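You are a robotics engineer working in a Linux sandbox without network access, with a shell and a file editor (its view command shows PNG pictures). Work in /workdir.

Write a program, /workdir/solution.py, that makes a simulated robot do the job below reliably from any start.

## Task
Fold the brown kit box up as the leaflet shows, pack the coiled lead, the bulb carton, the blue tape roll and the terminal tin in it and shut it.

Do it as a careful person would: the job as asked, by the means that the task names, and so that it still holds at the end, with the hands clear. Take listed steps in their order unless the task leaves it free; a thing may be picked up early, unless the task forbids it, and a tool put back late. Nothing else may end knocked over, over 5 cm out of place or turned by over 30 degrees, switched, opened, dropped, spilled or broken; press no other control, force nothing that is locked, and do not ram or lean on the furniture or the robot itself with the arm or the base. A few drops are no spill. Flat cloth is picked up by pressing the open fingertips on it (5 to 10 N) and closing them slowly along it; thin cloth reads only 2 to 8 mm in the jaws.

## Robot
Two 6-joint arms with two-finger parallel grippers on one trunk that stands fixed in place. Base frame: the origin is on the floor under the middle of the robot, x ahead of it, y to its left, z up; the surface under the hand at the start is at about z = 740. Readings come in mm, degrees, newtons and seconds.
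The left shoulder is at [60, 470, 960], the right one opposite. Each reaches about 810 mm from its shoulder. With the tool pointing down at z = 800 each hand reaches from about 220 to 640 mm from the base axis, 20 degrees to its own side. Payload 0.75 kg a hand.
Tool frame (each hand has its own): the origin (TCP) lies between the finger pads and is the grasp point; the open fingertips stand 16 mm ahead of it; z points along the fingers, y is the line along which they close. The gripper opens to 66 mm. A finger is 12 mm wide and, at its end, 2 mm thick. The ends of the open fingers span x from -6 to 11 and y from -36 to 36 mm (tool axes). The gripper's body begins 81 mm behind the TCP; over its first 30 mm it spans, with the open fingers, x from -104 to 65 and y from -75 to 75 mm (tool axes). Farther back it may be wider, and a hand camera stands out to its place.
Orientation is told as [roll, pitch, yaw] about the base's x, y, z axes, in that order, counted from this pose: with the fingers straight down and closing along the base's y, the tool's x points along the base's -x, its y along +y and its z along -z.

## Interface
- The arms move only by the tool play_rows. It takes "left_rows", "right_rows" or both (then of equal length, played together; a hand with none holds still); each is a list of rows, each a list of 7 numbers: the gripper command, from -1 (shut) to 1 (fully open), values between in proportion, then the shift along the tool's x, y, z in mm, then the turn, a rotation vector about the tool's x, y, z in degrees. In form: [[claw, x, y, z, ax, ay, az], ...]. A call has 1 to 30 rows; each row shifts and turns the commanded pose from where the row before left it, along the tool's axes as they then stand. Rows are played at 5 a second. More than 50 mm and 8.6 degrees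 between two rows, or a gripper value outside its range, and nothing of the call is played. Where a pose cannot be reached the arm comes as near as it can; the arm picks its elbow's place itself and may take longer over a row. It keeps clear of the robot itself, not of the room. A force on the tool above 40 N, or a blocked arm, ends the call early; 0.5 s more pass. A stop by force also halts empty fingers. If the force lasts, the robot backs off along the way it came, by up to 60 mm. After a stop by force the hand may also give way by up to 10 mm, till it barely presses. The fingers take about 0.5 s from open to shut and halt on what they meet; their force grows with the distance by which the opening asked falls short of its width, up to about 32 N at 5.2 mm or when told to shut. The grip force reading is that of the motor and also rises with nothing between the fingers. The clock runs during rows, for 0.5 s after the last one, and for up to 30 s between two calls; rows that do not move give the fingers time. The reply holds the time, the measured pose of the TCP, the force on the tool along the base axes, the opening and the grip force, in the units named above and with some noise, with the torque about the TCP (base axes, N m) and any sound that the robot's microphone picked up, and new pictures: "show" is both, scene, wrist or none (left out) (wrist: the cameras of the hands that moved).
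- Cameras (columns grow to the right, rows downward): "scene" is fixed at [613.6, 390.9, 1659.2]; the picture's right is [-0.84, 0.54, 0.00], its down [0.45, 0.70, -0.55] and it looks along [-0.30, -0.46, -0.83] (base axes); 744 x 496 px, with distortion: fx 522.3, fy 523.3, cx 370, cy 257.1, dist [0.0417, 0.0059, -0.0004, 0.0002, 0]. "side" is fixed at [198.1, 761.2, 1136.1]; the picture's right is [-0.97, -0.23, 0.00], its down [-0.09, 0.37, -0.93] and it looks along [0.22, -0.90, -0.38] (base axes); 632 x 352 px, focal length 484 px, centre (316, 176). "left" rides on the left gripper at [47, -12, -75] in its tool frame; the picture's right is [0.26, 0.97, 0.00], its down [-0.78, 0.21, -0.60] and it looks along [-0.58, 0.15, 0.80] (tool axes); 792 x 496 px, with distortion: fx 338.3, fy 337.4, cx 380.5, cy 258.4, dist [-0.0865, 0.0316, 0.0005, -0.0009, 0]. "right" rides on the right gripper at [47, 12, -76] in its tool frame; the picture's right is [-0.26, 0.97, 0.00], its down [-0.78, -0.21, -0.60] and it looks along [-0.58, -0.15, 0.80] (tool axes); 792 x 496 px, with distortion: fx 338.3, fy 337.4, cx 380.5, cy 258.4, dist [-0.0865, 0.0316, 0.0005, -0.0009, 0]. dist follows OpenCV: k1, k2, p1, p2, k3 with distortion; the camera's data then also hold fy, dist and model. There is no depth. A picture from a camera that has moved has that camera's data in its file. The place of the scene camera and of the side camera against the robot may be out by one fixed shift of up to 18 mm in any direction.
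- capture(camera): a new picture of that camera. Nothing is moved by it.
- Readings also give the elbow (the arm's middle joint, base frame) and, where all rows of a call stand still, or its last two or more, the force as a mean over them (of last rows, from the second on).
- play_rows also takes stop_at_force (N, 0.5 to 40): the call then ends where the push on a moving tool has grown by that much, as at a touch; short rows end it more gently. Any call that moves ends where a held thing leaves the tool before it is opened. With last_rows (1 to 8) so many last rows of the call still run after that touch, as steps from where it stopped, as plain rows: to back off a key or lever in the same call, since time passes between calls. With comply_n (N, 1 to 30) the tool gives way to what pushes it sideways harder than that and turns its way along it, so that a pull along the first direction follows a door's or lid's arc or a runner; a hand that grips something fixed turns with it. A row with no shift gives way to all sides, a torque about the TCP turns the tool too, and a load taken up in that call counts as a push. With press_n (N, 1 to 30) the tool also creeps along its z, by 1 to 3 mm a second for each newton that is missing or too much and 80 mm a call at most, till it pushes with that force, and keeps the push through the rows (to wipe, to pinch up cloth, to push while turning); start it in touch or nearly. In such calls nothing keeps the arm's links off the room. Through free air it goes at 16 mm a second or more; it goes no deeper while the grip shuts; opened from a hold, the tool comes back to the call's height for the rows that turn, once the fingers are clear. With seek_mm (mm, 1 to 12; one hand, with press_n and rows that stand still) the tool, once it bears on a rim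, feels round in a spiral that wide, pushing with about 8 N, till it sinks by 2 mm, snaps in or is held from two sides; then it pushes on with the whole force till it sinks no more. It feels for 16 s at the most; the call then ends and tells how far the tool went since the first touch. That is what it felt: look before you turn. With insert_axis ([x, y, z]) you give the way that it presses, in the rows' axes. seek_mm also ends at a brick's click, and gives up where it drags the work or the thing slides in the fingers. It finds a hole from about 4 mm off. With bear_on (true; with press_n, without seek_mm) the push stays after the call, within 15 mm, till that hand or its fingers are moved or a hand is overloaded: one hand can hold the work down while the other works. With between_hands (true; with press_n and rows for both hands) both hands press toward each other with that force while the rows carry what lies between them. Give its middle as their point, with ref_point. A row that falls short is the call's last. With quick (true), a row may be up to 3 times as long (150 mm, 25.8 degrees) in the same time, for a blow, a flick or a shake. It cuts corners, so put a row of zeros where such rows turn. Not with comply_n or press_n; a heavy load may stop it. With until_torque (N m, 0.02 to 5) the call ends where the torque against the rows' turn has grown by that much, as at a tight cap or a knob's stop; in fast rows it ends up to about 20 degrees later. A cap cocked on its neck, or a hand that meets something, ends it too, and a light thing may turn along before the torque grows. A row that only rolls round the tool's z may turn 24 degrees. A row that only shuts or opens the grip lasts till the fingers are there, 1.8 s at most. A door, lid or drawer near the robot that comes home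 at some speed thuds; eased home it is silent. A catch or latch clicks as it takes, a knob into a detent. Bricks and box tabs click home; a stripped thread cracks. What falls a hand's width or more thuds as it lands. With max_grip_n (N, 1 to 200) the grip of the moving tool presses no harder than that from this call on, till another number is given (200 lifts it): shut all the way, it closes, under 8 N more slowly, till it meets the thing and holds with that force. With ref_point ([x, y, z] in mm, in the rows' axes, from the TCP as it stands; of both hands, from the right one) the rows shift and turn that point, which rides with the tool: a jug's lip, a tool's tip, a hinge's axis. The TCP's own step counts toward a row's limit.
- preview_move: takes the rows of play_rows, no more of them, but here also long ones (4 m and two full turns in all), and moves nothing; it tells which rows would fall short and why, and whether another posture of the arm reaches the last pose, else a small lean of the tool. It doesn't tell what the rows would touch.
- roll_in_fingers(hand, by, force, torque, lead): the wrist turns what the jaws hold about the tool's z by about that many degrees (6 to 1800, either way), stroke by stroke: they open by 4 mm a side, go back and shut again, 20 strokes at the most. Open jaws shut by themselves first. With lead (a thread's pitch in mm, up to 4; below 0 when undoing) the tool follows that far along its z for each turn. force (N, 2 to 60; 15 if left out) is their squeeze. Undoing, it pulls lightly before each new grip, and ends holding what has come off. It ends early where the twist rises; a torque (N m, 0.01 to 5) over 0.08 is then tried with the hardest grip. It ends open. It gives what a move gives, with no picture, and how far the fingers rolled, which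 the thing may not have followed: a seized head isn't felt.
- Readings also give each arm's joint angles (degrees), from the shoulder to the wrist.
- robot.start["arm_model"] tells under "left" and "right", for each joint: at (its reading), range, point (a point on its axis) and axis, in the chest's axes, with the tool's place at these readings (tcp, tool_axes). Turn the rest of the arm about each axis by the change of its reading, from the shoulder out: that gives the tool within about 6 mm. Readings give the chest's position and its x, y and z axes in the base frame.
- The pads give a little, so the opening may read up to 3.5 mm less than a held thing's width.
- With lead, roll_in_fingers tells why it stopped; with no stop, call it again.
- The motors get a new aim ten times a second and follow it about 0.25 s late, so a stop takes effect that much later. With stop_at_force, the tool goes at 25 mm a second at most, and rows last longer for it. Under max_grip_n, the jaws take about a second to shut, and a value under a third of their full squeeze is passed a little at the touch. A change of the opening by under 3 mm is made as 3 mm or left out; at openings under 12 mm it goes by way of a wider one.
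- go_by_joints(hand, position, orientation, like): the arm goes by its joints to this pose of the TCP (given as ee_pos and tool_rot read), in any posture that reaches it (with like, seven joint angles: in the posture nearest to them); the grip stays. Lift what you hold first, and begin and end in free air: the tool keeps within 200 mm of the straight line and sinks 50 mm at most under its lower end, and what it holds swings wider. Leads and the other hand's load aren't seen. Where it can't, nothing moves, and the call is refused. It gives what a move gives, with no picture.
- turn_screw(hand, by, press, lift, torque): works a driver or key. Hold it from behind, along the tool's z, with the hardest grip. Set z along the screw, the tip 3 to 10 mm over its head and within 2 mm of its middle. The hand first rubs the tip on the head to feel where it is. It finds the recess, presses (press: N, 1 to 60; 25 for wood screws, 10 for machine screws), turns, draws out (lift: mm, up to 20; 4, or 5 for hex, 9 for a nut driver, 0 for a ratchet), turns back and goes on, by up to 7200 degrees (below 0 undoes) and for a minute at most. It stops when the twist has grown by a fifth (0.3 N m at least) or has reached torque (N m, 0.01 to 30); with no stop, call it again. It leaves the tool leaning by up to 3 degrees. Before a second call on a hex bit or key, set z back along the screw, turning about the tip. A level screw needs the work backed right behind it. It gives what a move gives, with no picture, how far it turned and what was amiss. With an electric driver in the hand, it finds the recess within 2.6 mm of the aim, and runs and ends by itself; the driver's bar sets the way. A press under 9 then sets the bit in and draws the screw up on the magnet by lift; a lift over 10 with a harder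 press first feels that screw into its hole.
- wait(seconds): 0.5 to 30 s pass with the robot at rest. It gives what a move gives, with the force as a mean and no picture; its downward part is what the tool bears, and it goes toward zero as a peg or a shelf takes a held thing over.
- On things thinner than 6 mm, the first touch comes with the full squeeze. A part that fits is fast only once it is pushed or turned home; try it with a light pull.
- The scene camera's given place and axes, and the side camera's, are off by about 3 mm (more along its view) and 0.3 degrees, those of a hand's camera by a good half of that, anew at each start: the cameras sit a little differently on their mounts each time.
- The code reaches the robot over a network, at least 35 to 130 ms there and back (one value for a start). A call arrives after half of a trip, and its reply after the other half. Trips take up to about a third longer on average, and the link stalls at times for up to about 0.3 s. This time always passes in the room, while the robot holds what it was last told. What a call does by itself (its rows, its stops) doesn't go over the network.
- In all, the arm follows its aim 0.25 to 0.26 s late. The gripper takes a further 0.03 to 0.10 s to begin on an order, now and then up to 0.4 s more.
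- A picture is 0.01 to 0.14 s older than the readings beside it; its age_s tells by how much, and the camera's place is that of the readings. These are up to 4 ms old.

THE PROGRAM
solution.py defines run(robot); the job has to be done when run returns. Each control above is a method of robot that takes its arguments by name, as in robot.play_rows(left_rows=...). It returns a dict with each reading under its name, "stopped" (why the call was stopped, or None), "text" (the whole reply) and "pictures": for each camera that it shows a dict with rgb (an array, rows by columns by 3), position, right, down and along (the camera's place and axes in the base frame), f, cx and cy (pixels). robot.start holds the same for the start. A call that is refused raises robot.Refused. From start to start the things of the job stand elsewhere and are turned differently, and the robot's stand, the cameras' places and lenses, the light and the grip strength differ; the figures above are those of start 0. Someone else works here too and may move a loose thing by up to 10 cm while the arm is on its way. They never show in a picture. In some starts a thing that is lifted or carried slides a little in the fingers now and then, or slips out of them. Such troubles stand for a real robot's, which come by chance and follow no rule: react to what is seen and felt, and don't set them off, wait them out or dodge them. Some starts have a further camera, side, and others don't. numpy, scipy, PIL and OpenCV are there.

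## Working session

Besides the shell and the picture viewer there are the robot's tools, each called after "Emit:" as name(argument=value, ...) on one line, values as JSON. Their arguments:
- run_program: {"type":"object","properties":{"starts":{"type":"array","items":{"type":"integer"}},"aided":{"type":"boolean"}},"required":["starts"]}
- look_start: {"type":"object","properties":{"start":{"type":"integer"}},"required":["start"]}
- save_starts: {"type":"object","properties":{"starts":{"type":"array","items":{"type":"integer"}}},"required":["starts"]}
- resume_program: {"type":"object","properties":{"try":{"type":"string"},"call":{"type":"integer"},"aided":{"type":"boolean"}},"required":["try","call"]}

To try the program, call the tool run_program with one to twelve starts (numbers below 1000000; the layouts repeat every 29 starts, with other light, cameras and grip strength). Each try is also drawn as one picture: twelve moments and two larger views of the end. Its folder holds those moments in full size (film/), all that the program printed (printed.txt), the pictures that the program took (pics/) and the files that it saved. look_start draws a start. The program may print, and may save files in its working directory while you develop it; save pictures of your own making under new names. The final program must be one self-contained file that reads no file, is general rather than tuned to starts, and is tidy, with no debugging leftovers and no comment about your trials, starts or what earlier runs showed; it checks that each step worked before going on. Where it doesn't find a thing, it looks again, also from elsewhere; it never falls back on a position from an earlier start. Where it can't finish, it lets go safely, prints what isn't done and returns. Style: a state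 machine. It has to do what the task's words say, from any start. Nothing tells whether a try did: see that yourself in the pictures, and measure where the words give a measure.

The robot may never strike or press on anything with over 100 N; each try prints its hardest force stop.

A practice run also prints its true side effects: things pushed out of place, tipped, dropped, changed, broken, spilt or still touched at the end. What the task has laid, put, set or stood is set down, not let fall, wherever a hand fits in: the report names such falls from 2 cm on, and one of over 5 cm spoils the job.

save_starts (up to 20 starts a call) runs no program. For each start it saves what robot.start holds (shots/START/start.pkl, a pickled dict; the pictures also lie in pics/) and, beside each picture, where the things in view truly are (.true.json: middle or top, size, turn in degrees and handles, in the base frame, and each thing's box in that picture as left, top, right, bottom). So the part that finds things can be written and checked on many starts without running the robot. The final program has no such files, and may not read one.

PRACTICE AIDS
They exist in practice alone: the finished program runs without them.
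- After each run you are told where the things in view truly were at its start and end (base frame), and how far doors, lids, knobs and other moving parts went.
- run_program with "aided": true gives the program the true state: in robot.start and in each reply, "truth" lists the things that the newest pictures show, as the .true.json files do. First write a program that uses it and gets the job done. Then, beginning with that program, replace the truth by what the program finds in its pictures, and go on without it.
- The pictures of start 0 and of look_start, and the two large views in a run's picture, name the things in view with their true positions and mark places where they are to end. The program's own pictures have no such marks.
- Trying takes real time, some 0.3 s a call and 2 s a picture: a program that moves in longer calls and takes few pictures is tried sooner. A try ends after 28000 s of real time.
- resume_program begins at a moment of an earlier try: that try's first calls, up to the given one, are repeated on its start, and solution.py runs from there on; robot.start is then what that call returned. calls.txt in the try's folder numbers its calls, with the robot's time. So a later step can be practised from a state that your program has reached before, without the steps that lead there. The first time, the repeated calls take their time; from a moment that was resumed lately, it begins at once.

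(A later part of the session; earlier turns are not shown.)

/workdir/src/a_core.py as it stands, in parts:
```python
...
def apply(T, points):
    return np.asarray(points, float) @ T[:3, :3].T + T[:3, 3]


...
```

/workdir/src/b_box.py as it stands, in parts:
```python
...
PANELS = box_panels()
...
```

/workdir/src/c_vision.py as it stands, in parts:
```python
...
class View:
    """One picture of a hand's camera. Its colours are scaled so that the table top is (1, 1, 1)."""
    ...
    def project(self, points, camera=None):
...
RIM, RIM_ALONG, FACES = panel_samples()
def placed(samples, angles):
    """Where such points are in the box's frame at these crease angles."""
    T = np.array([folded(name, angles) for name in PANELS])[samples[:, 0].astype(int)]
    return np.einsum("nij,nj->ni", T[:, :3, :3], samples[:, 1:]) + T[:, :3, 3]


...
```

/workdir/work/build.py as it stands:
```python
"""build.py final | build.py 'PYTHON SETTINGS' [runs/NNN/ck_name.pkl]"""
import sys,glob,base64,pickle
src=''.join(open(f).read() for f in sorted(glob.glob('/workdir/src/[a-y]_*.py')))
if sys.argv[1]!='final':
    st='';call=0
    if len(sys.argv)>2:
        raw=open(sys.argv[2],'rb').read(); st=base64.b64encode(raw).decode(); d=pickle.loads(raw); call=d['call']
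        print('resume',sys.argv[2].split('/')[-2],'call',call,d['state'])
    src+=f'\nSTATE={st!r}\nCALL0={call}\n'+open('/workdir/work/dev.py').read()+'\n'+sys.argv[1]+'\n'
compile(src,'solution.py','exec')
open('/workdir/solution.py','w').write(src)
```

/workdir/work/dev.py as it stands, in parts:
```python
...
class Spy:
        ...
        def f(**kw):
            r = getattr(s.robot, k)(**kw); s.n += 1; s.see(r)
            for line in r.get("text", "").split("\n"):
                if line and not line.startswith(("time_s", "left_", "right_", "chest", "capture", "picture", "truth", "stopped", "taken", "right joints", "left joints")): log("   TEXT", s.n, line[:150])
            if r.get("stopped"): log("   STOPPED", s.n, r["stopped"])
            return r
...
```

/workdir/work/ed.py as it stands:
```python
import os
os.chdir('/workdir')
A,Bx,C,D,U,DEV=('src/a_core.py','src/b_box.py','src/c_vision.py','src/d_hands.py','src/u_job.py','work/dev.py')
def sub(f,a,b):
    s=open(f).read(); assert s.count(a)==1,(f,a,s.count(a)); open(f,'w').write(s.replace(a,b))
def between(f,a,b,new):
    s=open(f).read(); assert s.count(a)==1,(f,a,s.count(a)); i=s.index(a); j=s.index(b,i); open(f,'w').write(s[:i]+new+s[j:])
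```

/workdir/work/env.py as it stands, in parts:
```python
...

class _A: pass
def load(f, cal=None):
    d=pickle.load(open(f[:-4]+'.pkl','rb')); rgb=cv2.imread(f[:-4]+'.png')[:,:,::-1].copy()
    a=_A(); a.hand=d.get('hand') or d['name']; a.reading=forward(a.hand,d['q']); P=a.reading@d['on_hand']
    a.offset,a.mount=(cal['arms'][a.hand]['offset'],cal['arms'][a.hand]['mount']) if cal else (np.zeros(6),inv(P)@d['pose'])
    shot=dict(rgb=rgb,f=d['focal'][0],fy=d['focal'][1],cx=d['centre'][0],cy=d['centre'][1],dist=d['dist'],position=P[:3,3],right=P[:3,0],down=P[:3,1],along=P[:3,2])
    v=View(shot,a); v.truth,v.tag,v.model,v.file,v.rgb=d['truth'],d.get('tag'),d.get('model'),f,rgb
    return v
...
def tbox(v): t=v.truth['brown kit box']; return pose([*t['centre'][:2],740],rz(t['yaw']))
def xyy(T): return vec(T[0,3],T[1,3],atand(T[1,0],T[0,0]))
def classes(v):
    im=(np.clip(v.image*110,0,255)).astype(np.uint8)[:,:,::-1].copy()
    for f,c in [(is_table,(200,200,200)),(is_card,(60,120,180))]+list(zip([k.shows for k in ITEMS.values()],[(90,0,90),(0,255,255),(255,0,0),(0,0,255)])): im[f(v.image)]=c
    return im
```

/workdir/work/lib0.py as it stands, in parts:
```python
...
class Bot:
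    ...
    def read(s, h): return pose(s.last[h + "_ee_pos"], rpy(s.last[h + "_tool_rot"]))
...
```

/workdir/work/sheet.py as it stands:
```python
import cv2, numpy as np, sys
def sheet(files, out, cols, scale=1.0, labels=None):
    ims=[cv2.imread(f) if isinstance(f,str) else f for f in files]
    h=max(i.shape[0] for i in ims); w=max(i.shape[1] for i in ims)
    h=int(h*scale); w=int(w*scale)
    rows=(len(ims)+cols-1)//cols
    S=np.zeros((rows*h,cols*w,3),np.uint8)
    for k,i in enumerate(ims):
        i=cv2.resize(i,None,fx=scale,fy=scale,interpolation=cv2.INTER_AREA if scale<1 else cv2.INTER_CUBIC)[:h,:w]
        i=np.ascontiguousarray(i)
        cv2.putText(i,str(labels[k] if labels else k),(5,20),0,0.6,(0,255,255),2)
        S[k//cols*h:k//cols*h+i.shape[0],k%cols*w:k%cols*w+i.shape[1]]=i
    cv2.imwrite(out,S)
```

```bash
cd /workdir; python3 - <<'E'
exec(open('/workdir/work/ed.py').read())
between('work/env.py','class _A: pass','def xyy(','''def load(f):
    v=View.__new__(View); v.__dict__.update(pickle.load(open(f[:-4]+'.pkl','rb'))); v.file=f
    v.image=cv2.imread(f[:-4]+'.jpg')[:,:,::-1].astype(np.float32)/160
    return v
def rundir(run): return sorted(glob.glob(f'/workdir/runs/{run}*'))[-1]
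def views(run,pat='',lo=0,hi=9999):
    return [load(f) for f in sorted(glob.glob(f'{rundir(run)}/v/*{pat}*.pkl')) if lo<=int(os.path.basename(f)[:4])<=hi]
def bgr(v): return np.clip(v.image*170,0,255).astype(np.uint8)[:,:,::-1].copy()
def overlay(v,box,angles,im=None,c=(0,255,0)):
    im=bgr(v) if im is None else im
    uv=v.project(apply(box,placed(RIM,angles)))
    for k in range(len(PANELS)): cv2.polylines(im,[np.round(uv[RIM[:,0]==k]).astype(np.int32)],True,c,1)
    return im
def tile(ims,cols=3,w=528,out='/workdir/work/a.png',labels=None):
    ims=[cv2.resize(i,(w,w*496//792),interpolation=cv2.INTER_AREA) for i in ims]
    for i,l in zip(ims,labels or []): cv2.putText(i,str(l),(4,14),0,0.45,(0,0,0),3); cv2.putText(i,str(l),(4,14),0,0.45,(255,255,255),1)
    ims+=[np.zeros_like(ims[0])]*(-len(ims)%cols)
    cv2.imwrite(out,np.vstack([np.hstack(ims[i:i+cols]) for i in range(0,len(ims),cols)]))
def label(v): return os.path.basename(v.file)[:-4]
''')
E
cat > work/t.py <<'E'
from env import *
V=views('050_start0','',555,562)[:4]
ims=[]
for v in V[:3]: ims+=[overlay(v,v.true_box,v.true_angles),classes(v)]
V=views('050_start8','',570,578)
for v in V[:3]: ims+=[overlay(v,v.true_box,v.true_angles),classes(v)]
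tile(ims,4,396)
E
cd work; python3 t.py
```

```text
(no output)
```

View /workdir/work/a.png

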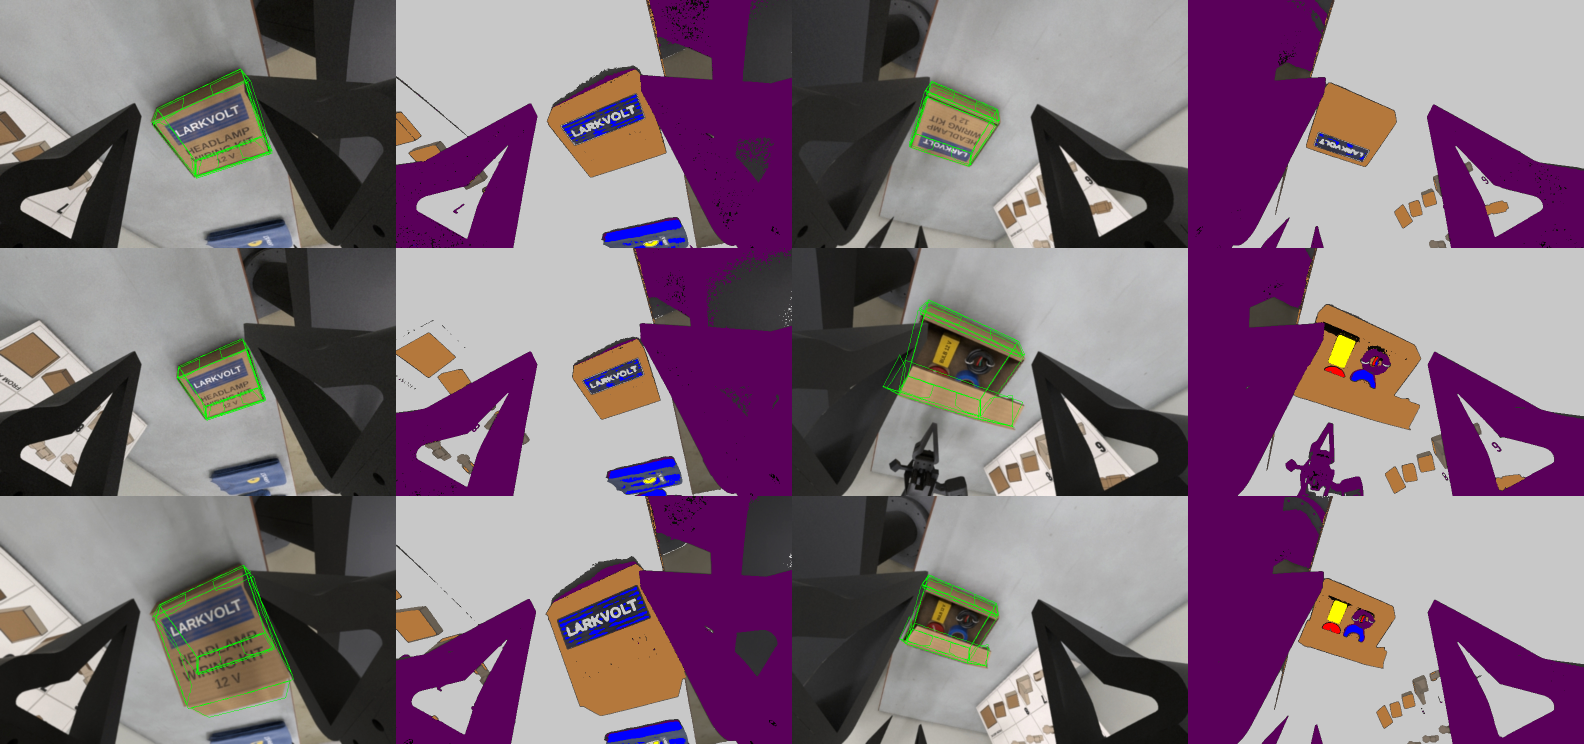

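```bash
cd /workdir; grep -A200 "^\[21 " runs/050_start8/trace.txt | grep -v "look" | sed 's/._send//' | head -52 | cut -c1-150; echo; grep -A200 "^\[21 " runs/050_start0/trace.txt | grep -v "look" | sed 's/._send//' | sed -n 26,46p | cut -c1-150
```

```text
[21 @515 1023s] shut the box
  521 shut.raise_lid.hold.go | F [ 33.7  -5.4 129.8] m[ 1.9 -1.6  0.5] w0.0
  522 shut.raise_lid.hold.go | F [34.1 36.3 38.9] m[ 1.3 -1.2  1.4] w0.0
  523 shut.raise_lid.hold.settle | F [34.4 37.6 36.1] m[ 1.6  0.2 -1.4] w0.0
  524 shut.raise_lid.hold.settle | F [34.2 38.8 36.8] m[ 1.4  1.3 -0.7] w0.0
  525 shut.raise_lid.hold.settle | F [31.2 37.2 37.2] m[-1.6 -0.3 -0.3] w0.0
  526 shut.raise_lid.hold.settle | F [30.8 36.2 36.7] m[-2.  -1.3 -0.8] w0.0
  527 shut.raise_lid.hold.settle | F [31.9 37.4 37.3] m[-0.9 -0.1 -0.2] w0.0
  528 shut.raise_lid.hold | F [31.  37.9 25.3] m[-1.8  0.4  2.8] w0.0
  529 shut.raise_lid.hold.bear | F [30.9 38.  25.1] m[-1.9  0.5  2.6] w0.0
  530 shut.raise_lid.go | B [ -0.8 336.3  46.3] m[-0.8 -2.4  0.4] w27.5
  531 shut.raise_lid.settle | B [  1.3 339.   43.8] m[ 1.3  0.3 -2.1] w27.5
  532 shut.raise_lid.settle | B [  0.9 339.5  44.1] m[ 0.9  0.7 -1.9] w27.5
  533 shut.raise_lid.settle | B [ -1.9 338.9  45.1] m[-1.9  0.2 -0.8] w27.5
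  534 shut.raise_lid.settle | B [ -0.5 338.1  46.5] m[-0.5 -0.7  0.5] w27.5
  535 shut.raise_lid | B [ -1.2 312.1  18.5] m[-1.2 -0.9  3.2] w27.5
  536 shut.raise_lid.pinch.grip | B [ -1.8 312.7  17.8] m[-1.8 -0.3  2.5] w1.2
  537 shut.raise_lid | B [  2.2 205.1 196.3] m[ 2.2 -5.3  2.5] w1.2
  538 shut.raise_lid | B [  0.3 261.8 146.6] m[ 0.3 -1.5  0.6] w1.2
  539 shut.raise_lid.let_go.grip | B [ -0.5 260.5 146.8] m[-0.5 -2.8  0.8] w65.8
  540 shut.raise_lid.let_go | B [ -0.  269.8 190.6] m[-0.  -2.1  0.4] w65.8
  541 shut.raise_lid.go | B [ -2.5 316.6  72.8] m[-2.5 -2.4  1.6] w0.0
  542 shut.raise_lid | B [ -4.2  72.3 161.3] m[-4.2  0.8  2.1] w0.0
  543 shut.raise_lid | B [ -1.8  51.6 157.3] m[-1.8  0.1  2.5] w0.0
  544 shut.raise_lid.let_up.bear | F [31.8 40.3 25.6] m[-1.   2.8  3.1] w0.0
  545 shut.raise_lid.let_up.shift | F [33.4 39.8 45.6] m[0.6 2.3 3.1] w0.0
  546 shut.raise_lid | F [   3.2 -170.2  115.1] m[ 3.2 -0.2  5.1] w0.0
  547 shut.raise_lid | B [ -3.6 -12.3  98.6] m[-3.6  0.3  2.6] w0.0
  548 shut.raise_lid.settle | B [ -3.2 -12.8  97.6] m[-3.2 -0.2  1.6] w0.0
  549 shut.raise_lid.settle | B [ -0.1 -12.4  96.9] m[-0.1  0.1  1. ] w0.0
  550 shut.go | F [  3.1 -70.8 121.4] m[ 3.1 -0.6  2.5] w47.5
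  551 shut.settle | F [  2.  -71.3 115.1] m[ 2.  -1.  -3.7] w47.5
  552 shut.settle | F [  0.6 -70.3 116.4] m[ 0.6 -0.1 -2.4] w47.5
  553 shut.settle | F [ -1.5 -71.  117.2] m[-1.5 -0.8 -1.6] w47.5
  554 shut.settle | F [ -1.5 -70.7 117.9] m[-1.5 -0.5 -0.9] w47.5
  555 shut.stroke | F [ -0.3 -68.  108. ] m[-0.3  1.2  1.8] w38.5
  556 shut | B [-0.6 97.1 36.8] m[-0.6 -2.9  1.8] w0.0
  557 shut | B [-1.5 87.9 35.7] m[-1.5 -0.1  0.7] w0.0
  558 shut.stroke | F [ -3.4 -63.8 101.3] m[-3.4 -3.9  1.5] w27.2
  559 shut.settle | F [ -1.6 -64.1  97.5] m[-1.6 -4.2 -2.3] w27.2 | B [-3.3 89.7 34.5] m[-3.3  1.7 -0.5] w0.0
  560 shut.settle | F [ -1.3 -63.3  97.9] m[-1.3 -3.4 -2. ] w27.5 | B [-1.8 90.1 34.5] m[-1.8  2.1 -0.5] w0.0
  561 shut.settle | F [ -2.1 -61.8  99.1] m[-2.1 -1.9 -0.7] w27.5 | B [-1.9 90.5 34.2] m[-1.9  2.5 -0.8] w0.0
  562 shut.settle | F [ -1.7 -60.5 100. ] m[-1.7 -0.5  0.2] w27.5 | B [-0.3 91.5 33.1] m[-0.3  3.5 -1.9] w0.0
  563 shut.settle | F [ -1.5 -60.4 100. ] m[-1.5 -0.4  0.2] w27.5 | B [-1.3 91.  33. ] m[-1.3  3.  -2. ] w0.0
  564 shut.settle | F [ -1.3 -60.3 100.2] m[-1.3 -0.4  0.4] w27.8 | B [-1.7 90.7 33.4] m[-1.7  2.7 -1.6] w0.0
  565 shut.stroke | F [ -5.3 -60.4  99.7] m[-5.3  4.8 19.2] w25.8
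  566 shut.stroke | F [  3.7 -78.6  57.2] m[3.7 3.3 6.3] w38.5
  568 shut.shift | F [  4.9 -80.7  79.7] m[4.9 1.2 3.8] w38.2
  569 shut.let_go.grip | B [ 9.8 75.2 39.8] m[  9.8 -12.8   4.8] w0.0
  570 shut.let_go | B [ 10.6 109.4  68.4] m[ 10.6 -13.1   4.5] w0.0
  583 _rec.recover.release_all.grip | B [ 34.7 284.4 332.2] m[ 1.6 -0.6  2.2] w66.0
  584 _rec.recover.release_all.grip | F [  30.8 -282.8  333.4] m[3.9 2.2 3.4] w65.8

  532 shut.raise_lid.settle | B [  0.5 -12.7  94.5] m[ 0.5 -0.1 -1.4] w0.0
  533 shut.go | F [  1.6 -71.3 121.8] m[ 1.6 -1.1  3. ] w48.0
  534 shut.settle | F [  0.7 -71.4 117. ] m[ 0.7 -1.2 -1.8] w48.0
  535 shut.settle | F [  0.4 -69.9 116.8] m[ 0.4  0.3 -2. ] w48.0
  536 shut.settle | F [  0.4 -69.6 117. ] m[ 0.4  0.6 -1.8] w48.0
  537 shut.stroke | F [  1.  -69.  107.3] m[1.  0.2 1.1] w38.1
  538 shut | B [-0.8 98.1 35.3] m[-0.8 -1.9  0.3] w0.0
  539 shut | B [-1.1 87.5 34.8] m[-1.1 -0.5 -0.2] w0.0
  540 shut.stroke | F [  0.5 -64.1 101.3] m[ 0.5 -4.2  1.5] w26.6
  541 shut.settle | F [ -1.9 -63.6 100.1] m[-1.9 -3.7  0.3] w26.6 | B [-2.1 88.2 34.4] m[-2.1  0.2 -0.6] w0.0
  542 shut.settle | F [ -2.7 -61.5  98.6] m[-2.7 -1.6 -1.2] w26.8 | B [-1.  91.1 31.7] m[-1.   3.1 -3.3] w0.0
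  543 shut.settle | F [ -1.9 -61.2  98.6] m[-1.9 -1.3 -1.2] w26.8 | B [ 0.3 91.  32.2] m[ 0.3  3.  -2.8] w0.0
  544 shut.settle | F [  0.3 -61.8  97.8] m[ 0.3 -1.9 -2. ] w26.8 | B [ 0.4 90.3 33. ] m[ 0.4  2.3 -2. ] w0.0
  545 shut.settle | F [  0.2 -61.4  97.6] m[ 0.2 -1.5 -2.3] w27.1 | B [ 0.3 90.  33.3] m[ 0.3  2.  -1.7] w0.0
  546 shut.settle | F [ -1.9 -60.  100.7] m[-1.9 -0.1  0.8] w27.1 | B [-1.2 90.1 33. ] m[-1.2  2.1 -2. ] w0.0
  547 shut.stroke | F [  3.2 -63.4  80.5] m[3.2 1.8 0. ] w27.1
  548 shut.stroke | F [  2.5 -80.6  55.7] m[2.5 1.3 4.7] w38.5
  550 shut.shift | F [  2.9 -81.6  80.2] m[2.9 0.3 4.3] w38.5
  551 shut.let_go.grip | B [ 2.6 76.9 43.3] m[  2.6 -11.1   8.3] w0.0
  552 shut.let_go | B [  6.4 112.6  67.1] m[ 6.4 -9.9  3.2] w0.0
  565 _rec.recover.release_all.grip | B [ 30.2 287.9 330.7] m[0.3 2.9 0.7] w66.0
```

```bash
cd /workdir; grep -A90 "^\[13 " runs/050_start3/trace.txt | sed 's/._send//' | head -62 | cut -c1-170
```

```text
[13 @362 708s] raise the far wing
  363 raise_panel.carry_box.take_box.go | F [ -1.3 -83.6  65.7] m[-1.3 -0.7  0.7] w28.1
  364 raise_panel.carry_box.take_box | F [ -0.8 -83.4  20.7] m[-0.8 -0.6  0.7] w28.1
  365 raise_panel.carry_box.take_box.settle | F [  0.4 -84.3  17.3] m[ 0.4 -1.5 -2.7] w28.1
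  366 raise_panel.carry_box.take_box.settle | F [ -0.1 -83.   17.3] m[-0.1 -0.1 -2.7] w28.1
  367 raise_panel.carry_box.take_box.settle | F [ -0.5 -82.5  17.6] m[-0.5  0.3 -2.4] w28.1
  368 raise_panel.carry_box.take_box.settle | F [  0.8 -84.3  20.5] m[ 0.8 -1.4  0.5] w28.1
  369 raise_panel.carry_box.take_box.settle | F [  0.5 -84.2  20.7] m[ 0.5 -1.3  0.7] w28.1
  370 raise_panel.carry_box.take_box.settle | F [ -1.  -82.1  22.4] m[-1.   0.8  2.4] w28.1
  371 raise_panel.carry_box.take_box.pinch.grip | F [ -2.1 -80.8  23.5] m[-2.1  2.   3.5] w7.0
  372 raise_panel.carry_box | F [  53.6 -158.9   23.8] m[-2.   2.6  3.8] w7.0
  373 raise_panel.carry_box.look.views_from.go | B [ 30.7 306.4 200.9] m[0.9 1.4 0.9] w65.5
   look 374: moved [-0.6  2.5  0.5] err [-1.   0.6 -0.5] ['188/0.010'] | Sf=90 Sn=90 EfF=90 EnF=90 EfB=78 EnB=82 front=90 top=84 inner=97
  375 raise_panel | F [  8.  -84.4  46.7] m[-1.4  0.9  2.3] w7.0
  376 raise_panel.catch.go | B [-113.2  226.5   62.2] m[ 1.9  1.5 -1. ] w65.5
  377 raise_panel.catch.settle | B [-115.2  224.6   62.6] m[-0.2 -0.4 -0.6] w65.5
  378 raise_panel.catch | B [-85.9 224.1  62.7] m[ 0.5 -0.9  0.3] w65.5
  379 raise_panel.catch.pinch.grip | B [-85.3 225.1  64.3] m[1.1 0.1 1.9] w1.4
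  380 raise_panel | F [ -2.8 -84.4  22.9] m[-2.6  0.9  2.9] w7.0 | B [-89.5 224.2  20.2] m[ 0.1 -0.8  4. ] w1.4
  381 raise_panel.crank | B [-90.2 224.1  21.3] m[-2.  -0.9  4.4] w1.4
  382 raise_panel.let_go.grip | B [-89.9 224.5  20.9] m[-1.7 -0.5  4.1] w66.1
  383 raise_panel.let_go | B [-96.5 257.3  47.4] m[2.5 0.5 0.7] w66.1
  384 raise_panel.look.views_from.go | B [ 32.  305.9 200. ] m[0.8 0.9 0. ] w66.1
   look 385: moved [-0.2 -0.7 -0.5] err [-1.2  0.9 -0.1] ['187/0.011'] | Sf=90 Sn=90 EfF=90 EnF=90 EfB=78 EnB=82 front=90 top=84 inner=97 Wf=47?
[14 @385 751s] raise the near wing
  386 raise_panel.carry_box | F [-124.6 -123.1   23. ] m[-1.8  3.6  3. ] w7.0
  387 raise_panel.carry_box.look.views_from.go | B [ 32.  307.7 198.9] m[ 2.   2.7 -1.1] w66.1
   look 388: moved [ 2.   1.9 -0.7] err [-1.   0.9  0.3] ['223/0.014'] | Sf=90 Sn=90 EfF=90 EnF=90 EfB=78 EnB=82 front=90 top=84 inner=97 Wf=47?
  389 raise_panel | F [-11.7 -84.9  46.2] m[-2.   1.7  2. ] w7.0
  390 raise_panel.catch.go | B [118.2 226.8  63.6] m[3.1 1.8 0.4] w66.1
  391 raise_panel.catch.settle | B [115.1 228.4  60.4] m[-0.   3.4 -2.8] w66.1
  392 raise_panel.catch.settle | B [114.1 224.8  62.6] m[-1.  -0.2 -0.6] w66.1
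  393 raise_panel.catch | B [ 85.4 224.9  62.1] m[-1.  -0.1 -0.3] w66.1
  394 raise_panel.catch.pinch.grip | B [ 84.2 224.9  64.6] m[-2.2 -0.1  2.2] w1.7
  395 raise_panel | F [ -2.6 -86.6  23.1] m[-2.5  0.   3.1] w7.0 | B [ 87.8 224.2  21.2] m[-1.7 -0.8  4.9] w1.7
  396 raise_panel.crank | B [ 88.  224.   22.8] m[-0.2 -1.   6. ] w1.4
  397 raise_panel.let_go.grip | B [ 88.  223.8  22.8] m[-0.2 -1.2  6. ] w66.1
  398 raise_panel.let_go | B [104.7 230.2  60. ] m[1.2 1.3 1. ] w66.1
  399 raise_panel.look.views_from.go | B [ 30.1 306.6 199.8] m[ 2.   1.6 -0.2] w66.1
   look 400: moved [-0.5 -2.7  0.3] err [-1.5  1.2 -0.4] ['220/0.011'] | Sf=90 Sn=90 EfF=90 EnF=90 EfB=78 EnB=82 front=90 top=84 inner=96 Wf=47? Wn=46?
[15 @400 784s] raise the flap
  401 raise_panel.carry_box | F [ 71.9 -25.3  23.1] m[-6.7 -2.8  3.1] w7.0
  402 raise_panel.carry_box.look.views_from.go | B [ 31.5 306.2 202. ] m[1.5 1.2 2. ] w66.1
   look 403: moved [-4.5 -2.6  0.5] err [-1.5  0.5 -0.5] ['221/0.012'] | Sf=90 Sn=90 EfF=90 EnF=90 EfB=78 EnB=82 front=90 top=84 inner=96 Wf=47? Wn=46?
  404 raise_panel | F [  7.9 -83.   46.2] m[-5.3 -1.7  3.1] w7.0
  405 raise_panel.catch.go | B [-11.3 344.9  32.7] m[ 1.5 -0.4  1. ] w66.1
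  406 raise_panel.catch | B [-10.  314.8  40.6] m[ 2.7 -0.4  0.9] w66.1
  407 raise_panel.catch.settle | B [-10.9 314.9  40.9] m[ 1.8 -0.4  1.2] w66.1
  408 raise_panel.catch.settle | B [-12.9 314.9  40.9] m[-0.2 -0.4  1.2] w66.1
  409 raise_panel.catch.pinch.grip | B [-14.5 315.4  40.8] m[-1.8  0.2  1.1] w1.4
  410 raise_panel | F [  0.6 -81.1  23.5] m[-3.2  0.2  3.5] w7.0 | B [-20.9 308.9  17.4] m[-0.9  1.1  1.6] w1.4
  411 raise_panel.crank | B [-20.4 307.9  18.5] m[-0.4  1.4  2. ] w1.4
  412 raise_panel.let_go.grip | B [-19.6 307.8  17.9] m[0.4 1.3 1.5] w66.1
  413 raise_panel.let_go | B [-33.7 321.4  57.1] m[1.7 0.4 0.9] w66.1
  414 raise_panel.look.views_from.go | B [ 33.7 305.8 201. ] m[2.4 0.8 1. ] w66.1
   look 415: moved [ 2.5  2.  -0.2] err [-1.1  0.4  0.2] ['223/0.011'] | Sf=90 Sn=90 EfF=90 EnF=90 EfB=78 EnB=82 front=90 top=84 inner=96 flap=47? Wf=47? Wn=46?
[16 @415 817s] stand the wings up
  416 stand_up.leave_box.let_go.grip | F [ -1.3 -83.9  19.8] m[-3.  -0.6 -0.2] w36.0
  417 stand_up.leave_box.let_go | F [ -0.9 -85.3  79.7] m[-2.5 -2.  -0.3] w36.0
  418 stand_up.leave_box.look.views_from.go | F [  31.2 -156.5  199.5] m[ 1.9 -1.5 -0.5] w65.8
  420 stand_up.leave_box.look.views_from.go | B [ 32.8 306.1 201.3] m[2.1 1.1 1.3] w66.1
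   look 421: moved [-0.2  0.3  0.1] err [-1.3  0.7  0.3] Wf~48 Wn~46 ['435/0.012'] | Sf=90? Sn=90 EfF=90 EnF=90 EfB=78? EnB=82? front=90 top=84 inner=96 flap=47 Wf=47 Wn=
```

```bash
cd /workdir; grep -A60 "^\[16 " runs/050_start3/trace.txt | sed 's/._send//' | sed -n 7,58p | cut -c1-250;  grep -A60 "^\[16 " runs/050_start8/trace.txt | sed 's/._send//' | grep overfold | head -12| cut -c1-250
```

```text
  422 stand_up.hold.go | F [ -2.1 157.7  11.5] m[-2.1 -2.3 -5. ] w0.0
  423 stand_up.hold.settle | F [  0.7 158.5  11.8] m[ 0.7 -1.5 -4.7] w0.0
  424 stand_up.hold.settle | F [  0.2 159.9  13.3] m[ 0.2 -0.1 -3.2] w0.0
  425 stand_up.hold.settle | F [  1.  159.7  14.4] m[ 1.  -0.3 -2.1] w0.0
  426 stand_up.hold.settle | F [ -0.7 161.5  18.8] m[-0.7  1.5  2.3] w0.0
  427 stand_up.hold.settle | F [ -0.6 160.5  18.4] m[-0.6  0.5  1.9] w0.0
  428 stand_up.hold.settle | F [  0.1 160.9  18.5] m[0.1 0.9 2. ] w0.0
  429 stand_up.hold | F [  0.3 162.1   4.8] m[0.3 2.1 3.3] w0.0
  430 stand_up.hold.bear | F [ -0.5 162.3   4.3] m[-0.5  2.3  2.8] w0.0
  431 stand_up.overfold.go | B [-92.5 252.2  17.1] m[-6.5  2.2  7.1] w66.1
  432 stand_up.overfold.settle | B [-91.5 254.4  10.8] m[-5.4  4.4  0.8] w66.1
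  433 stand_up.overfold.settle | B [-91.1 255.   10.3] m[-5.1  5.   0.3] w66.1
  434 stand_up.overfold.settle | B [-90.6 255.3   9.8] m[-4.5  5.3 -0.2] w66.1
  435 stand_up.overfold.settle | B [-88.6 256.7   8.8] m[-2.6  6.7 -1.2] w66.1
  436 stand_up.overfold.settle | B [-88.6 256.4   8.6] m[-2.6  6.4 -1.4] w66.1
  437 stand_up.overfold.settle | B [-88.7 253.9   9.2] m[-2.7  3.9 -0.8] w66.1
  438 stand_up.overfold | B [  0.7 233.4  16.3] m[ 22.1 -16.6  -2.5] w66.1
  439 stand_up.overfold.settle | B [-11.8 241.5  16.9] m[ 9.6 -8.5 -1.8] w66.1
  441 stand_up.overfold | B [-58.2 251.1  91.4] m[3.2 1.1 1.4] w66.1
  442 stand_up.overfold.go | B [ 88.3 252.2  12.2] m[1.4 2.2 2.2] w66.1
  443 stand_up.overfold.settle | B [ 86.7 249.3   9.8] m[-0.2 -0.7 -0.2] w66.1
  444 stand_up.overfold | B [ 26.1 246.4  18.7] m[ 4.7 -3.6  0. ] w66.1
  445 stand_up.overfold.settle | B [ 24.9 246.7  18.2] m[ 3.5 -3.3 -0.5] w66.1
  447 stand_up.overfold | B [ 65.1 251.3  91.1] m[3.7 1.3 1.1] w66.1
  448 stand_up.let_up.bear | F [  1.1 164.4   4.8] m[1.1 4.4 3.3] w0.0
  449 stand_up.let_up.shift | F [  0.2 160.   21. ] m[ 0.2 -0.  -0.5] w0.0
  450 stand_up.look.views_from.go | F [  31.  -156.   199.3] m[ 1.8 -1.  -0.7] w65.5
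  452 stand_up.look.views_from.go | B [ 34.7 307.  201. ] m[3.9 2.  1. ] w66.1
   look 453: moved [-5.5  3.8 -2.3] err [-1.9  0.4 -0. ] Wf~41 Wn~94 ['506/0.014'] | Sf=90? Sn=90 EfF=90 EnF=90 EfB=78? EnB=82 front=90 top=84 inner=96 flap=47 Wf=37 Wn=93
   TROUBLE 453 a wall doesn't stay up ['<lambda>', 'stand_up']
  454 _rec.recover.release_all.grip | B [ 27.3 304.1 202.4] m[3.1 1.7 2.4] w66.1
  455 _rec.recover.release_all.grip | F [  43.6 -159.4  200.1] m[ 2.5 -2.2  0.1] w65.5
  456 _rec.recover.look.views_from.go | F [  35.1 -156.7  198.3] m[-0.4 -1.8 -1.7] w65.5
  458 _rec.recover.look.views_from.go | B [ 27.8 217.  200.3] m[3.2 2.1 0.3] w66.1
   look 459: moved [-0.1 -0.3 -0. ] err [-2.   0.1 -0.1] Wf~24 Wn~94 ['436/0.013'] | Sf=90? Sn=90 EfF=90 EnF=90 EfB=78? EnB=82 front=90 top=84 inner=96 flap=47 Wf=37 Wn=93
[16_1 @459 907s] stand the wings up
  460 stand_up.hold.go | F [ -1.2 157.9  11.4] m[-1.2 -2.1 -5.1] w0.0
  461 stand_up.hold.settle | F [ -1.2 158.8  11.5] m[-1.2 -1.2 -5. ] w0.0
  462 stand_up.hold.settle | F [  1.8 158.8  11.8] m[ 1.8 -1.2 -4.7] w0.0
  463 stand_up.hold.settle | F [  0.4 158.8  14.8] m[ 0.4 -1.2 -1.7] w0.0
  464 stand_up.hold.settle | F [ -2.7 161.1  19.3] m[-2.7  1.1  2.8] w0.0
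  465 stand_up.hold.settle | F [ -1.3 160.1  19.4] m[-1.3  0.1  2.9] w0.0
  466 stand_up.hold.settle | F [ -1.7 160.6  20.7] m[-1.7  0.6  4.2] w0.0
  467 stand_up.hold | F [ -0.8 161.3   4.9] m[-0.8  1.3  3.4] w0.0
  468 stand_up.hold.bear | F [ -1.2 162.    4.4] m[-1.2  2.   2.9] w0.0
  469 stand_up.overfold.go | B [-90.9 252.1  11.4] m[1.9 2.1 1.4] w66.1
  470 stand_up.overfold.settle | B [-91.3 249.2   9.3] m[ 1.5 -0.8 -0.7] w66.1
   TEXT 471 stops so far: 1, the hardest at 40 N
   STOPPED 471 stopped in row 6 (right hand): the force on the tool passed its limit at 40 N (the readings are from after the stop); the commanded pose is now the measured one
  471 stand_up.overfold | B [-95.6 246.8   3. ] m[0. 0. 0.] w66.1
   TROUBLE 471 stopped in row 6 (right hand): the force on the tool passed its limit at 40 N (the readings are from after the stop); the commanded pose is now the measured one ['<lambda>', 'stand_up', 'overfold', 'move', ']
   TEXT 472 stops so far: 1, the hardest at 40 N
  396 stand_up.overfold.go | B [-86.7 250.    9.5] m[-0.2  0.  -0.5] w65.5
  397 stand_up.overfold | B [-29.2 252.3  23.5] m[-7.8  2.3  4.7] w65.8
  398 stand_up.overfold.settle | B [-24.  252.6  16.9] m[-2.6  2.6 -1.8] w66.0
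  400 stand_up.overfold | B [-62.6 247.7  91.7] m[-1.3 -2.3  1.7] w65.5
  401 stand_up.overfold.go | B [ 82.5 249.4  10.2] m[-3.5 -0.6  0.2] w65.5
  402 stand_up.overfold.settle | B [ 84.3 247.8   9.2] m[-1.7 -2.2 -0.8] w65.5
  403 stand_up.overfold.settle | B [ 87.9 249.7   8.8] m[ 1.9 -0.3 -1.2] w65.5
  404 stand_up.overfold.settle | B [ 86.4 251.1   9.4] m[ 0.4  1.1 -0.6] w65.5
  405 stand_up.overfold | B [ 24.  246.9  18.6] m[ 2.6 -3.1 -0.1] w66.0
  407 stand_up.overfold | B [ 61.2 248.2  90.2] m[-0.2 -1.8  0.2] w65.5
```

```bash
cd /workdir; python3 work/build.py 'HALT=True; SNAP={"overfold"}; STOP="pack the coiled lead"' runs/050_start3/ck_16.pkl
```

```text
resume 050_start3 call 415 stand the wings up
```

Emit:
resume_program(try="050_start3", call=415, aided=true)

```text
start 3: the program ran to its end; ended at 898 s after 50 calls; force stops 0; side effects: none; picture: runs/051_start3/film.png
truly, at the start (base frame, mm): brown kit box middle [457.0, -152.0, 741.0], turned 161.0 degrees; coiled lead middle [378.0, 222.0, 750.0], turned 139.0 degrees; brown kit box inside top [456.0, -154.0, 742.0], turned 161.0 degrees; bulb carton middle [564.0, 108.0, 754.0], turned 42.0 degrees; blue tape roll middle [567.0, 266.0, 749.0], turned 17.0 degrees; terminal tin middle [412.0, -578.0, 750.0], turned 66.0 degrees; brown kit box back wall middle [421.0, -258.0, 741.0], turned to -0.0 degrees (shut 90.0, open 0.0); brown kit box lid middle [386.0, -360.0, 741.0], turned to 0.0 degrees (shut 90.0, open 0.0); brown kit box left lid wing middle [482.0, -397.0, 741.0], turned to 0.0 degrees (shut 90.0, open 0.0); brown kit box left back ear middle [527.0, -294.0, 741.0], turned to 0.0 degrees (shut 90.0, open 0.0); brown kit box right lid wing middle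 [287.0, -330.0, 741.0], turned to 0.0 degrees (shut 90.0, open 0.0); brown kit box right back ear middle [314.0, -221.0, 741.0], turned to 0.0 degrees (shut 90.0, open 0.0); brown kit box lid flap middle [352.0, -457.0, 741.0], turned to 0.0 degrees (shut 90.0, open 0.0); brown kit box right front ear middle [387.0, -10.0, 741.0], turned to -0.0 degrees (shut 90.0, open 0.0); brown kit box left side middle [563.0, -189.0, 741.0], turned to -0.0 degrees (shut 90.0, open 0.0); brown kit box right side middle [350.0, -116.0, 741.0], turned to -0.0 degrees (shut 90.0, open 0.0)
truly, at the end (base frame, mm): brown kit box middle [387.0, 56.0, 741.0], turned 178.0 degrees; coiled lead middle [458.0, 340.0, 750.0], turned 158.0 degrees; brown kit box inside top [387.0, 54.0, 743.0], turned 178.0 degrees; bulb carton middle [497.0, 420.0, 754.0], turned 69.0 degrees; blue tape roll middle [556.0, 351.0, 749.0], turned 28.0 degrees; terminal tin middle [412.0, -578.0, 750.0], turned 66.0 degrees; brown kit box wall top middle [390.0, 139.0, 794.0], turned to 83.7 degrees (shut 90.0, open 0.0); brown kit box right front ear middle [333.0, 140.0, 767.0], turned to 89.6 degrees (shut 90.0, open 0.0); brown kit box lid flap middle [376.0, -260.0, 757.0], turned to 46.6 degrees (shut 90.0, open 0.0); brown kit box front wall middle [390.0, 141.0, 768.0], turned to 89.5 degrees (shut 90.0, open 0.0); brown kit box inner wall middle [390.0, 135.0, 769.0], turned to 95.5 degrees (shut 90.0, open 0.0); brown kit box right lid wing middle [298.0, -165.0, 762.0], turned to 93.1 degrees (shut 90.0, open 0.0); brown kit box left front ear middle [447.0, 136.0, 767.0], turned to 89.6 degrees (shut 90.0, open 0.0); brown kit box lid middle [379.0, -164.0, 741.0], turned to 0.0 degrees (shut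 90.0, open 0.0); brown kit box right side middle [301.0, 59.0, 768.0], turned to 89.9 degrees (shut 90.0, open 0.0); brown kit box left lid wing middle [478.0, -171.0, 754.0], turned to 36.6 degrees (shut 90.0, open 0.0)
truly, parts that move: brown kit box back wall turns from 90 (shut) to 0 (open) degrees: -0 at the start, -0.1 to 4.8 on the way, -0 at the end; brown kit box lid turns from 90 (shut) to 0 (open) degrees: 0 at the start, -1 to 1.9 on the way, 0 at the end; brown kit box left lid wing turns from 90 (shut) to 0 (open) degrees: 0 at the start, 0 to 69.7 on the way, 36.6 at the end; brown kit box left back ear turns from 90 (shut) to 0 (open) degrees: 0 at the start, -68 to 140.6 on the way, 77.9 at the end; brown kit box right lid wing turns from 90 (shut) to 0 (open) degrees: 0 at the start, 0 to 156.1 on the way, 93.1 at the end; brown kit box right back ear turns from 90 (shut) to 0 (open) degrees: 0 at the start, -50.7 to 142.1 on the way, 82 at the end; brown kit box lid flap turns from 90 (shut) to 0 (open) degrees: 0 at the start, 0 to 68.8 on the way, 46.6 at the end; brown kit box right front ear turns from 90 (shut) to 0 (open) degrees: -0 at the start, -50.8 to 139.9 on the way, 89.6 at the end
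```

```bash
cd /workdir; grep -A1 "overfold" runs/051_start3/trace.txt | sed 's/._send//' | grep -v "^--" | head -24 | cut -c1-190; cat > work/snap.py <<'E'
"""snap.py RUN PATTERN [first [count [step]]]"""
from env import *
fs=sorted(glob.glob(f'{rundir(sys.argv[1])}/v/*{sys.argv[2]}*.jpg')); a=[int(x) for x in sys.argv[3:]]+[0,6,1][len(sys.argv)-3:]
fs=fs[a[0]::a[2]][:a[1]]; tile([cv2.imread(f) for f in fs],3 if len(fs)!=4 else 2,528,labels=[os.path.basename(f) for f in fs])
E
cd work; python3 snap.py 051 snap 0 3
```

```text
  428 stand_up.overfold.go | B [-92.8 252.4  17.5] m[-6.7  2.4  7.5] w66.1
      true [-0.8  3.5 -0.3] tilt 0 Sf=90 Sn=90 EfF=90? EnF=90? EfB=78 EnB=82 front=90? top=84? inner=96 flap=47 Wf=21 Wn=46
  430 stand_up.overfold.settle | B [-91.8 255.4  10.1] m[-5.7  5.4  0.1] w66.1
      true [-2.8  4.5 -1.3] tilt 0 Sf=90 Sn=90 EfF=90? EnF=90? EfB=78 EnB=82 front=90? top=84? inner=96 flap=47 Wf=9 Wn=46
  432 stand_up.overfold.settle | B [-90.6 256.3   8.7] m[-4.5  6.3 -1.3] w66.1
      true [-3.8  4.5 -2.3] tilt 0 Sf=90 Sn=90 EfF=90? EnF=90? EfB=78 EnB=82 front=90? top=84? inner=96 flap=47 Wf=8 Wn=46
  434 stand_up.overfold.settle | B [-89.6 256.4   9.8] m[-3.5  6.4 -0.2] w66.1
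      true [-3.8  4.5 -2.3] tilt 0 Sf=90 Sn=90 EfF=90? EnF=90? EfB=78 EnB=82 front=90? top=84? inner=96 flap=47 Wf=9 Wn=46
  436 stand_up.overfold.settle | B [-89.9 255.3   9.9] m[-3.8  5.3 -0.1] w66.1
      true [-3.8  4.5 -2.3] tilt 0 Sf=90 Sn=90 EfF=90? EnF=90? EfB=78 EnB=82 front=90? top=84? inner=96 flap=47 Wf=10 Wn=46
  438 stand_up.overfold.settle | B [-89.6 255.3   9. ] m[-3.5  5.3 -1. ] w66.1
      true [-3.8  4.5 -2.3] tilt 0 Sf=90 Sn=90 EfF=90? EnF=90? EfB=78 EnB=82 front=90? top=84? inner=96 flap=47 Wf=9 Wn=46
  440 stand_up.overfold.settle | B [-89.3 255.4   9.4] m[-3.2  5.4 -0.6] w66.1
      true [-3.8  4.5 -2.3] tilt 0 Sf=90 Sn=90 EfF=90? EnF=90? EfB=78 EnB=82 front=90? top=84? inner=96 flap=47 Wf=9 Wn=46
  442 stand_up.overfold | B [  0.8 232.2  14.8] m[ 22.2 -17.8  -4. ] w66.1
      true [-3.8  4.5 -2.3] tilt 0 Sf=90 Sn=90 EfF=90? EnF=90? EfB=78 EnB=82 front=90? top=84? inner=96 flap=47 Wf=37 Wn=46
  444 stand_up.overfold.settle | B [ -9.5 240.1  15.9] m[11.9 -9.9 -2.8] w66.1
      true [-3.8  4.5 -2.3] tilt 0 Sf=90 Sn=90 EfF=90? EnF=90? EfB=78 EnB=82 front=90? top=84? inner=96 flap=47 Wf=37 Wn=46
  447 stand_up.overfold | B [-58.6 250.6  91.1] m[2.7 0.6 1.1] w66.1
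      true [-3.8  4.5 -2.3] tilt 0 Sf=90 Sn=90 EfF=90? EnF=90? EfB=78 EnB=82 front=90? top=84? inner=96 flap=47 Wf=37 Wn=46
  449 stand_up.overfold.go | B [ 88.6 250.2  12.3] m[1.9 0.2 2.3] w66.1
      true [-3.8  4.5 -2.3] tilt 0 Sf=90 Sn=90 EfF=90? EnF=90? EfB=78 EnB=82 front=90? top=84? inner=96 flap=47 Wf=37 Wn=46
  451 stand_up.overfold.settle | B [ 85.4 250.7   9.2] m[-1.2  0.7 -0.8] w66.1
      true [-3.8  4.5 -2.3] tilt 0 Sf=90 Sn=90 EfF=90? EnF=90? EfB=78 EnB=82 front=90? top=84? inner=96 flap=47 Wf=37 Wn=46
```

View /workdir/work/a.png

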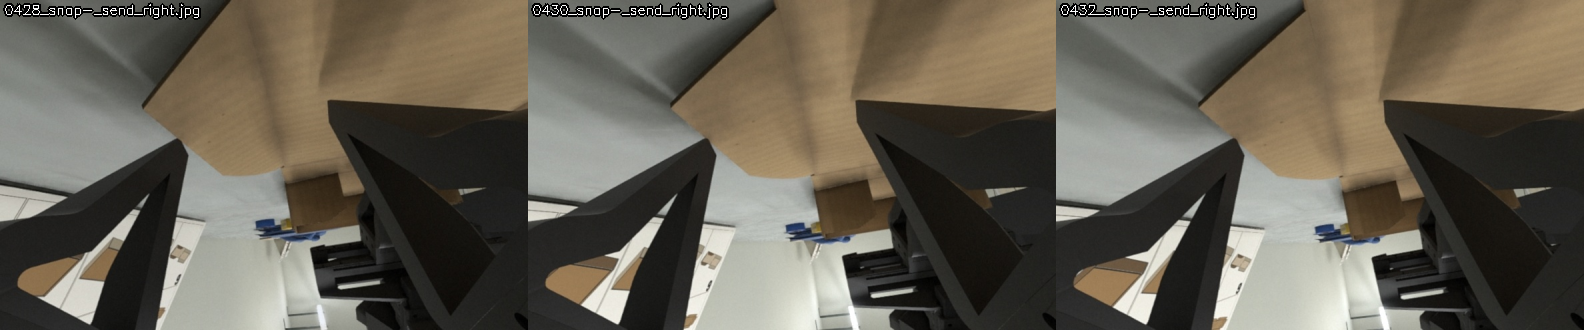

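```bash
cd /workdir; for r in 049_start5 050_start0 050_start3 050_start8; do echo $r; grep -E "(drag|hold)\.bear" runs/$r/trace.txt | sed -E 's/ *[0-9]+ ([a-z_]+)\..*\| ([FB]) .*m\[.* ([-0-9.]+) *\] w.*/\2:\1:\3/' | tr '\n' ' '; echo; grep -E "crank" runs/$r/trace.txt | sed -E 's/ *[0-9]+ ([a-z_]+)\..*\| ([FB]) .*m\[.* ([-0-9.]+) *\] w.*/\2:\3/' | tr '\n' ' '; echo; grep -c settle runs/$r/trace.txt; done; grep -B3 -A16 "STOPPED 48" runs/050_start3/trace.txt | sed 's/._send//' | cut -c1-160
```

```text
049_start5
F:fold_ears:2.1 B:roll_in:1.6 F:stand_up:2.1 
B:1.7 B:6.2 B:0.3 
45
050_start0
F:lay_over_edge:1.5 B:lay_over_edge:-0.6 F:lay_over_edge:0.6 B:lay_over_edge:-0.4 F:lay_over_edge:0.2 B:lay_over_edge:-0.4 F:lay_over_edge:0.6 B:lay_over_edge:-0.3 B:stand_up:2. B:fold_ears:1.6 F:fold_ears:2. B:roll_in:1.6 F:stand_up:2.3 F:shut:3.3 
F:3.3 B:5.1 B:3.6 B:0.3 B:6.1 B:0.6 
133
050_start3
F:lay_over_edge:2.9 B:lay_over_edge:-0.4 F:lay_over_edge:0.9 B:lay_over_edge:-0.1 F:lay_over_edge:0.8 B:lay_over_edge:-0.3 F:lay_over_edge:0.8 B:lay_over_edge:-0.1 B:stand_up:1.9 B:fold_ears:1.7 F:fold_ears:2.7 B:roll_in:1.9 F:stand_up:2.8 F:stand_up:2.9 F:stand_up:3. F:stand_up:3. 
F:2.1 B:3.7 B:6. B:4.4 B:6. B:2. 
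139
050_start8
F:lay_over_edge:0.2 B:lay_over_edge:-0. F:lay_over_edge:1. B:lay_over_edge:0.5 F:lay_over_edge:0.5 B:lay_over_edge:-0.1 F:lay_over_edge:0.4 B:lay_over_edge:-0.1 B:stand_up:2.1 B:fold_ears:2. F:fold_ears:2.1 B:roll_in:1.8 F:stand_up:1.9 F:shut:2.6 
F:1.9 B:1.1 B:2.4 B:1.2 B:7.2 B:0.3 
153
  45 make_room.set_aside._carry.carry_item.settle | F [  30.7 -429.9    5.2] m[-0.1 -0.  -1.8] w66.1
  46 make_room.set_aside._carry.carry_item.settle | F [  31.1 -429.9    5.5] m[ 0.2 -0.1 -1.5] w66.1
  47 make_room.set_aside._carry.carry_item.grip | F [  31.3 -429.9    6.1] m[ 0.5 -0.1 -0.9] w52.5
   STOPPED 48 stopped in row 5 (left hand): the held thing left the tool; the commanded pose is now the measured one
  48 make_room.set_aside._carry.carry_item.go | F [  50.2 -473.    47.1] m[0. 0. 0.] w17.1
   TROUBLE 48 stopped in row 5 (left hand): the held thing left the tool; the commanded pose is now the measured one ['make_room', 'set_aside', '_carry', 'carry
  49 _rec.recover.release_all.grip | B [ 41.4 276.4 241.6] m[1.1 0.3 1.6] w66.1
  50 _rec.recover.release_all.grip | F [  50.6 -473.3   47.8] m[ 0.4 -0.3  0.7] w13.9
  51 _rec.recover.release_all | F [  49.7 -473.3   95.4] m[-0.8 -0.3  3.3] w13.9
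  52 _rec.recover.look.views_from.go | F [ 104.5 -162.   199.8] m[-1.5  0.5 -0.2] w65.5
  54 _rec.recover.look.views_from.go | B [-21.  205.2 199.9] m[-0.5 -1.3 -0.1] w66.1
   look 55: moved [-0.1 -0.3 -0. ] err [-1.3 -0.6 -0. ] ['311/0.012'] | 
[03_1 @55 126s] make room
  56 make_room.park.go | B [ 41.  277.3 240.1] m[0.6 0.8 0.1] w66.1
  57 make_room.set_aside._carry.carry_item.go | F [  30.6 -432.8   58.8] m[-0.4 -3.3  1.8] w65.5
  58 make_room.set_aside._carry.carry_item.settle | F [  31.  -428.7   56. ] m[-0.1  0.8 -1. ] w65.5
  60 make_room.set_aside._carry.carry_item | F [  29.2 -427.2   26. ] m[ 0.3  2.4 -2. ] w65.5
  61 make_room.set_aside._carry.carry_item.settle | F [  27.9 -428.8   25.6] m[-1.   0.8 -2.4] w65.5
  62 make_room.set_aside._carry.carry_item.settle | F [  29.7 -428.7   24.2] m[ 0.8  0.9 -3.8] w65.5
  63 make_room.set_aside._carry.carry_item.settle | F [  29.8 -430.4   28.7] m[ 0.9 -0.8  0.7] w65.5
```

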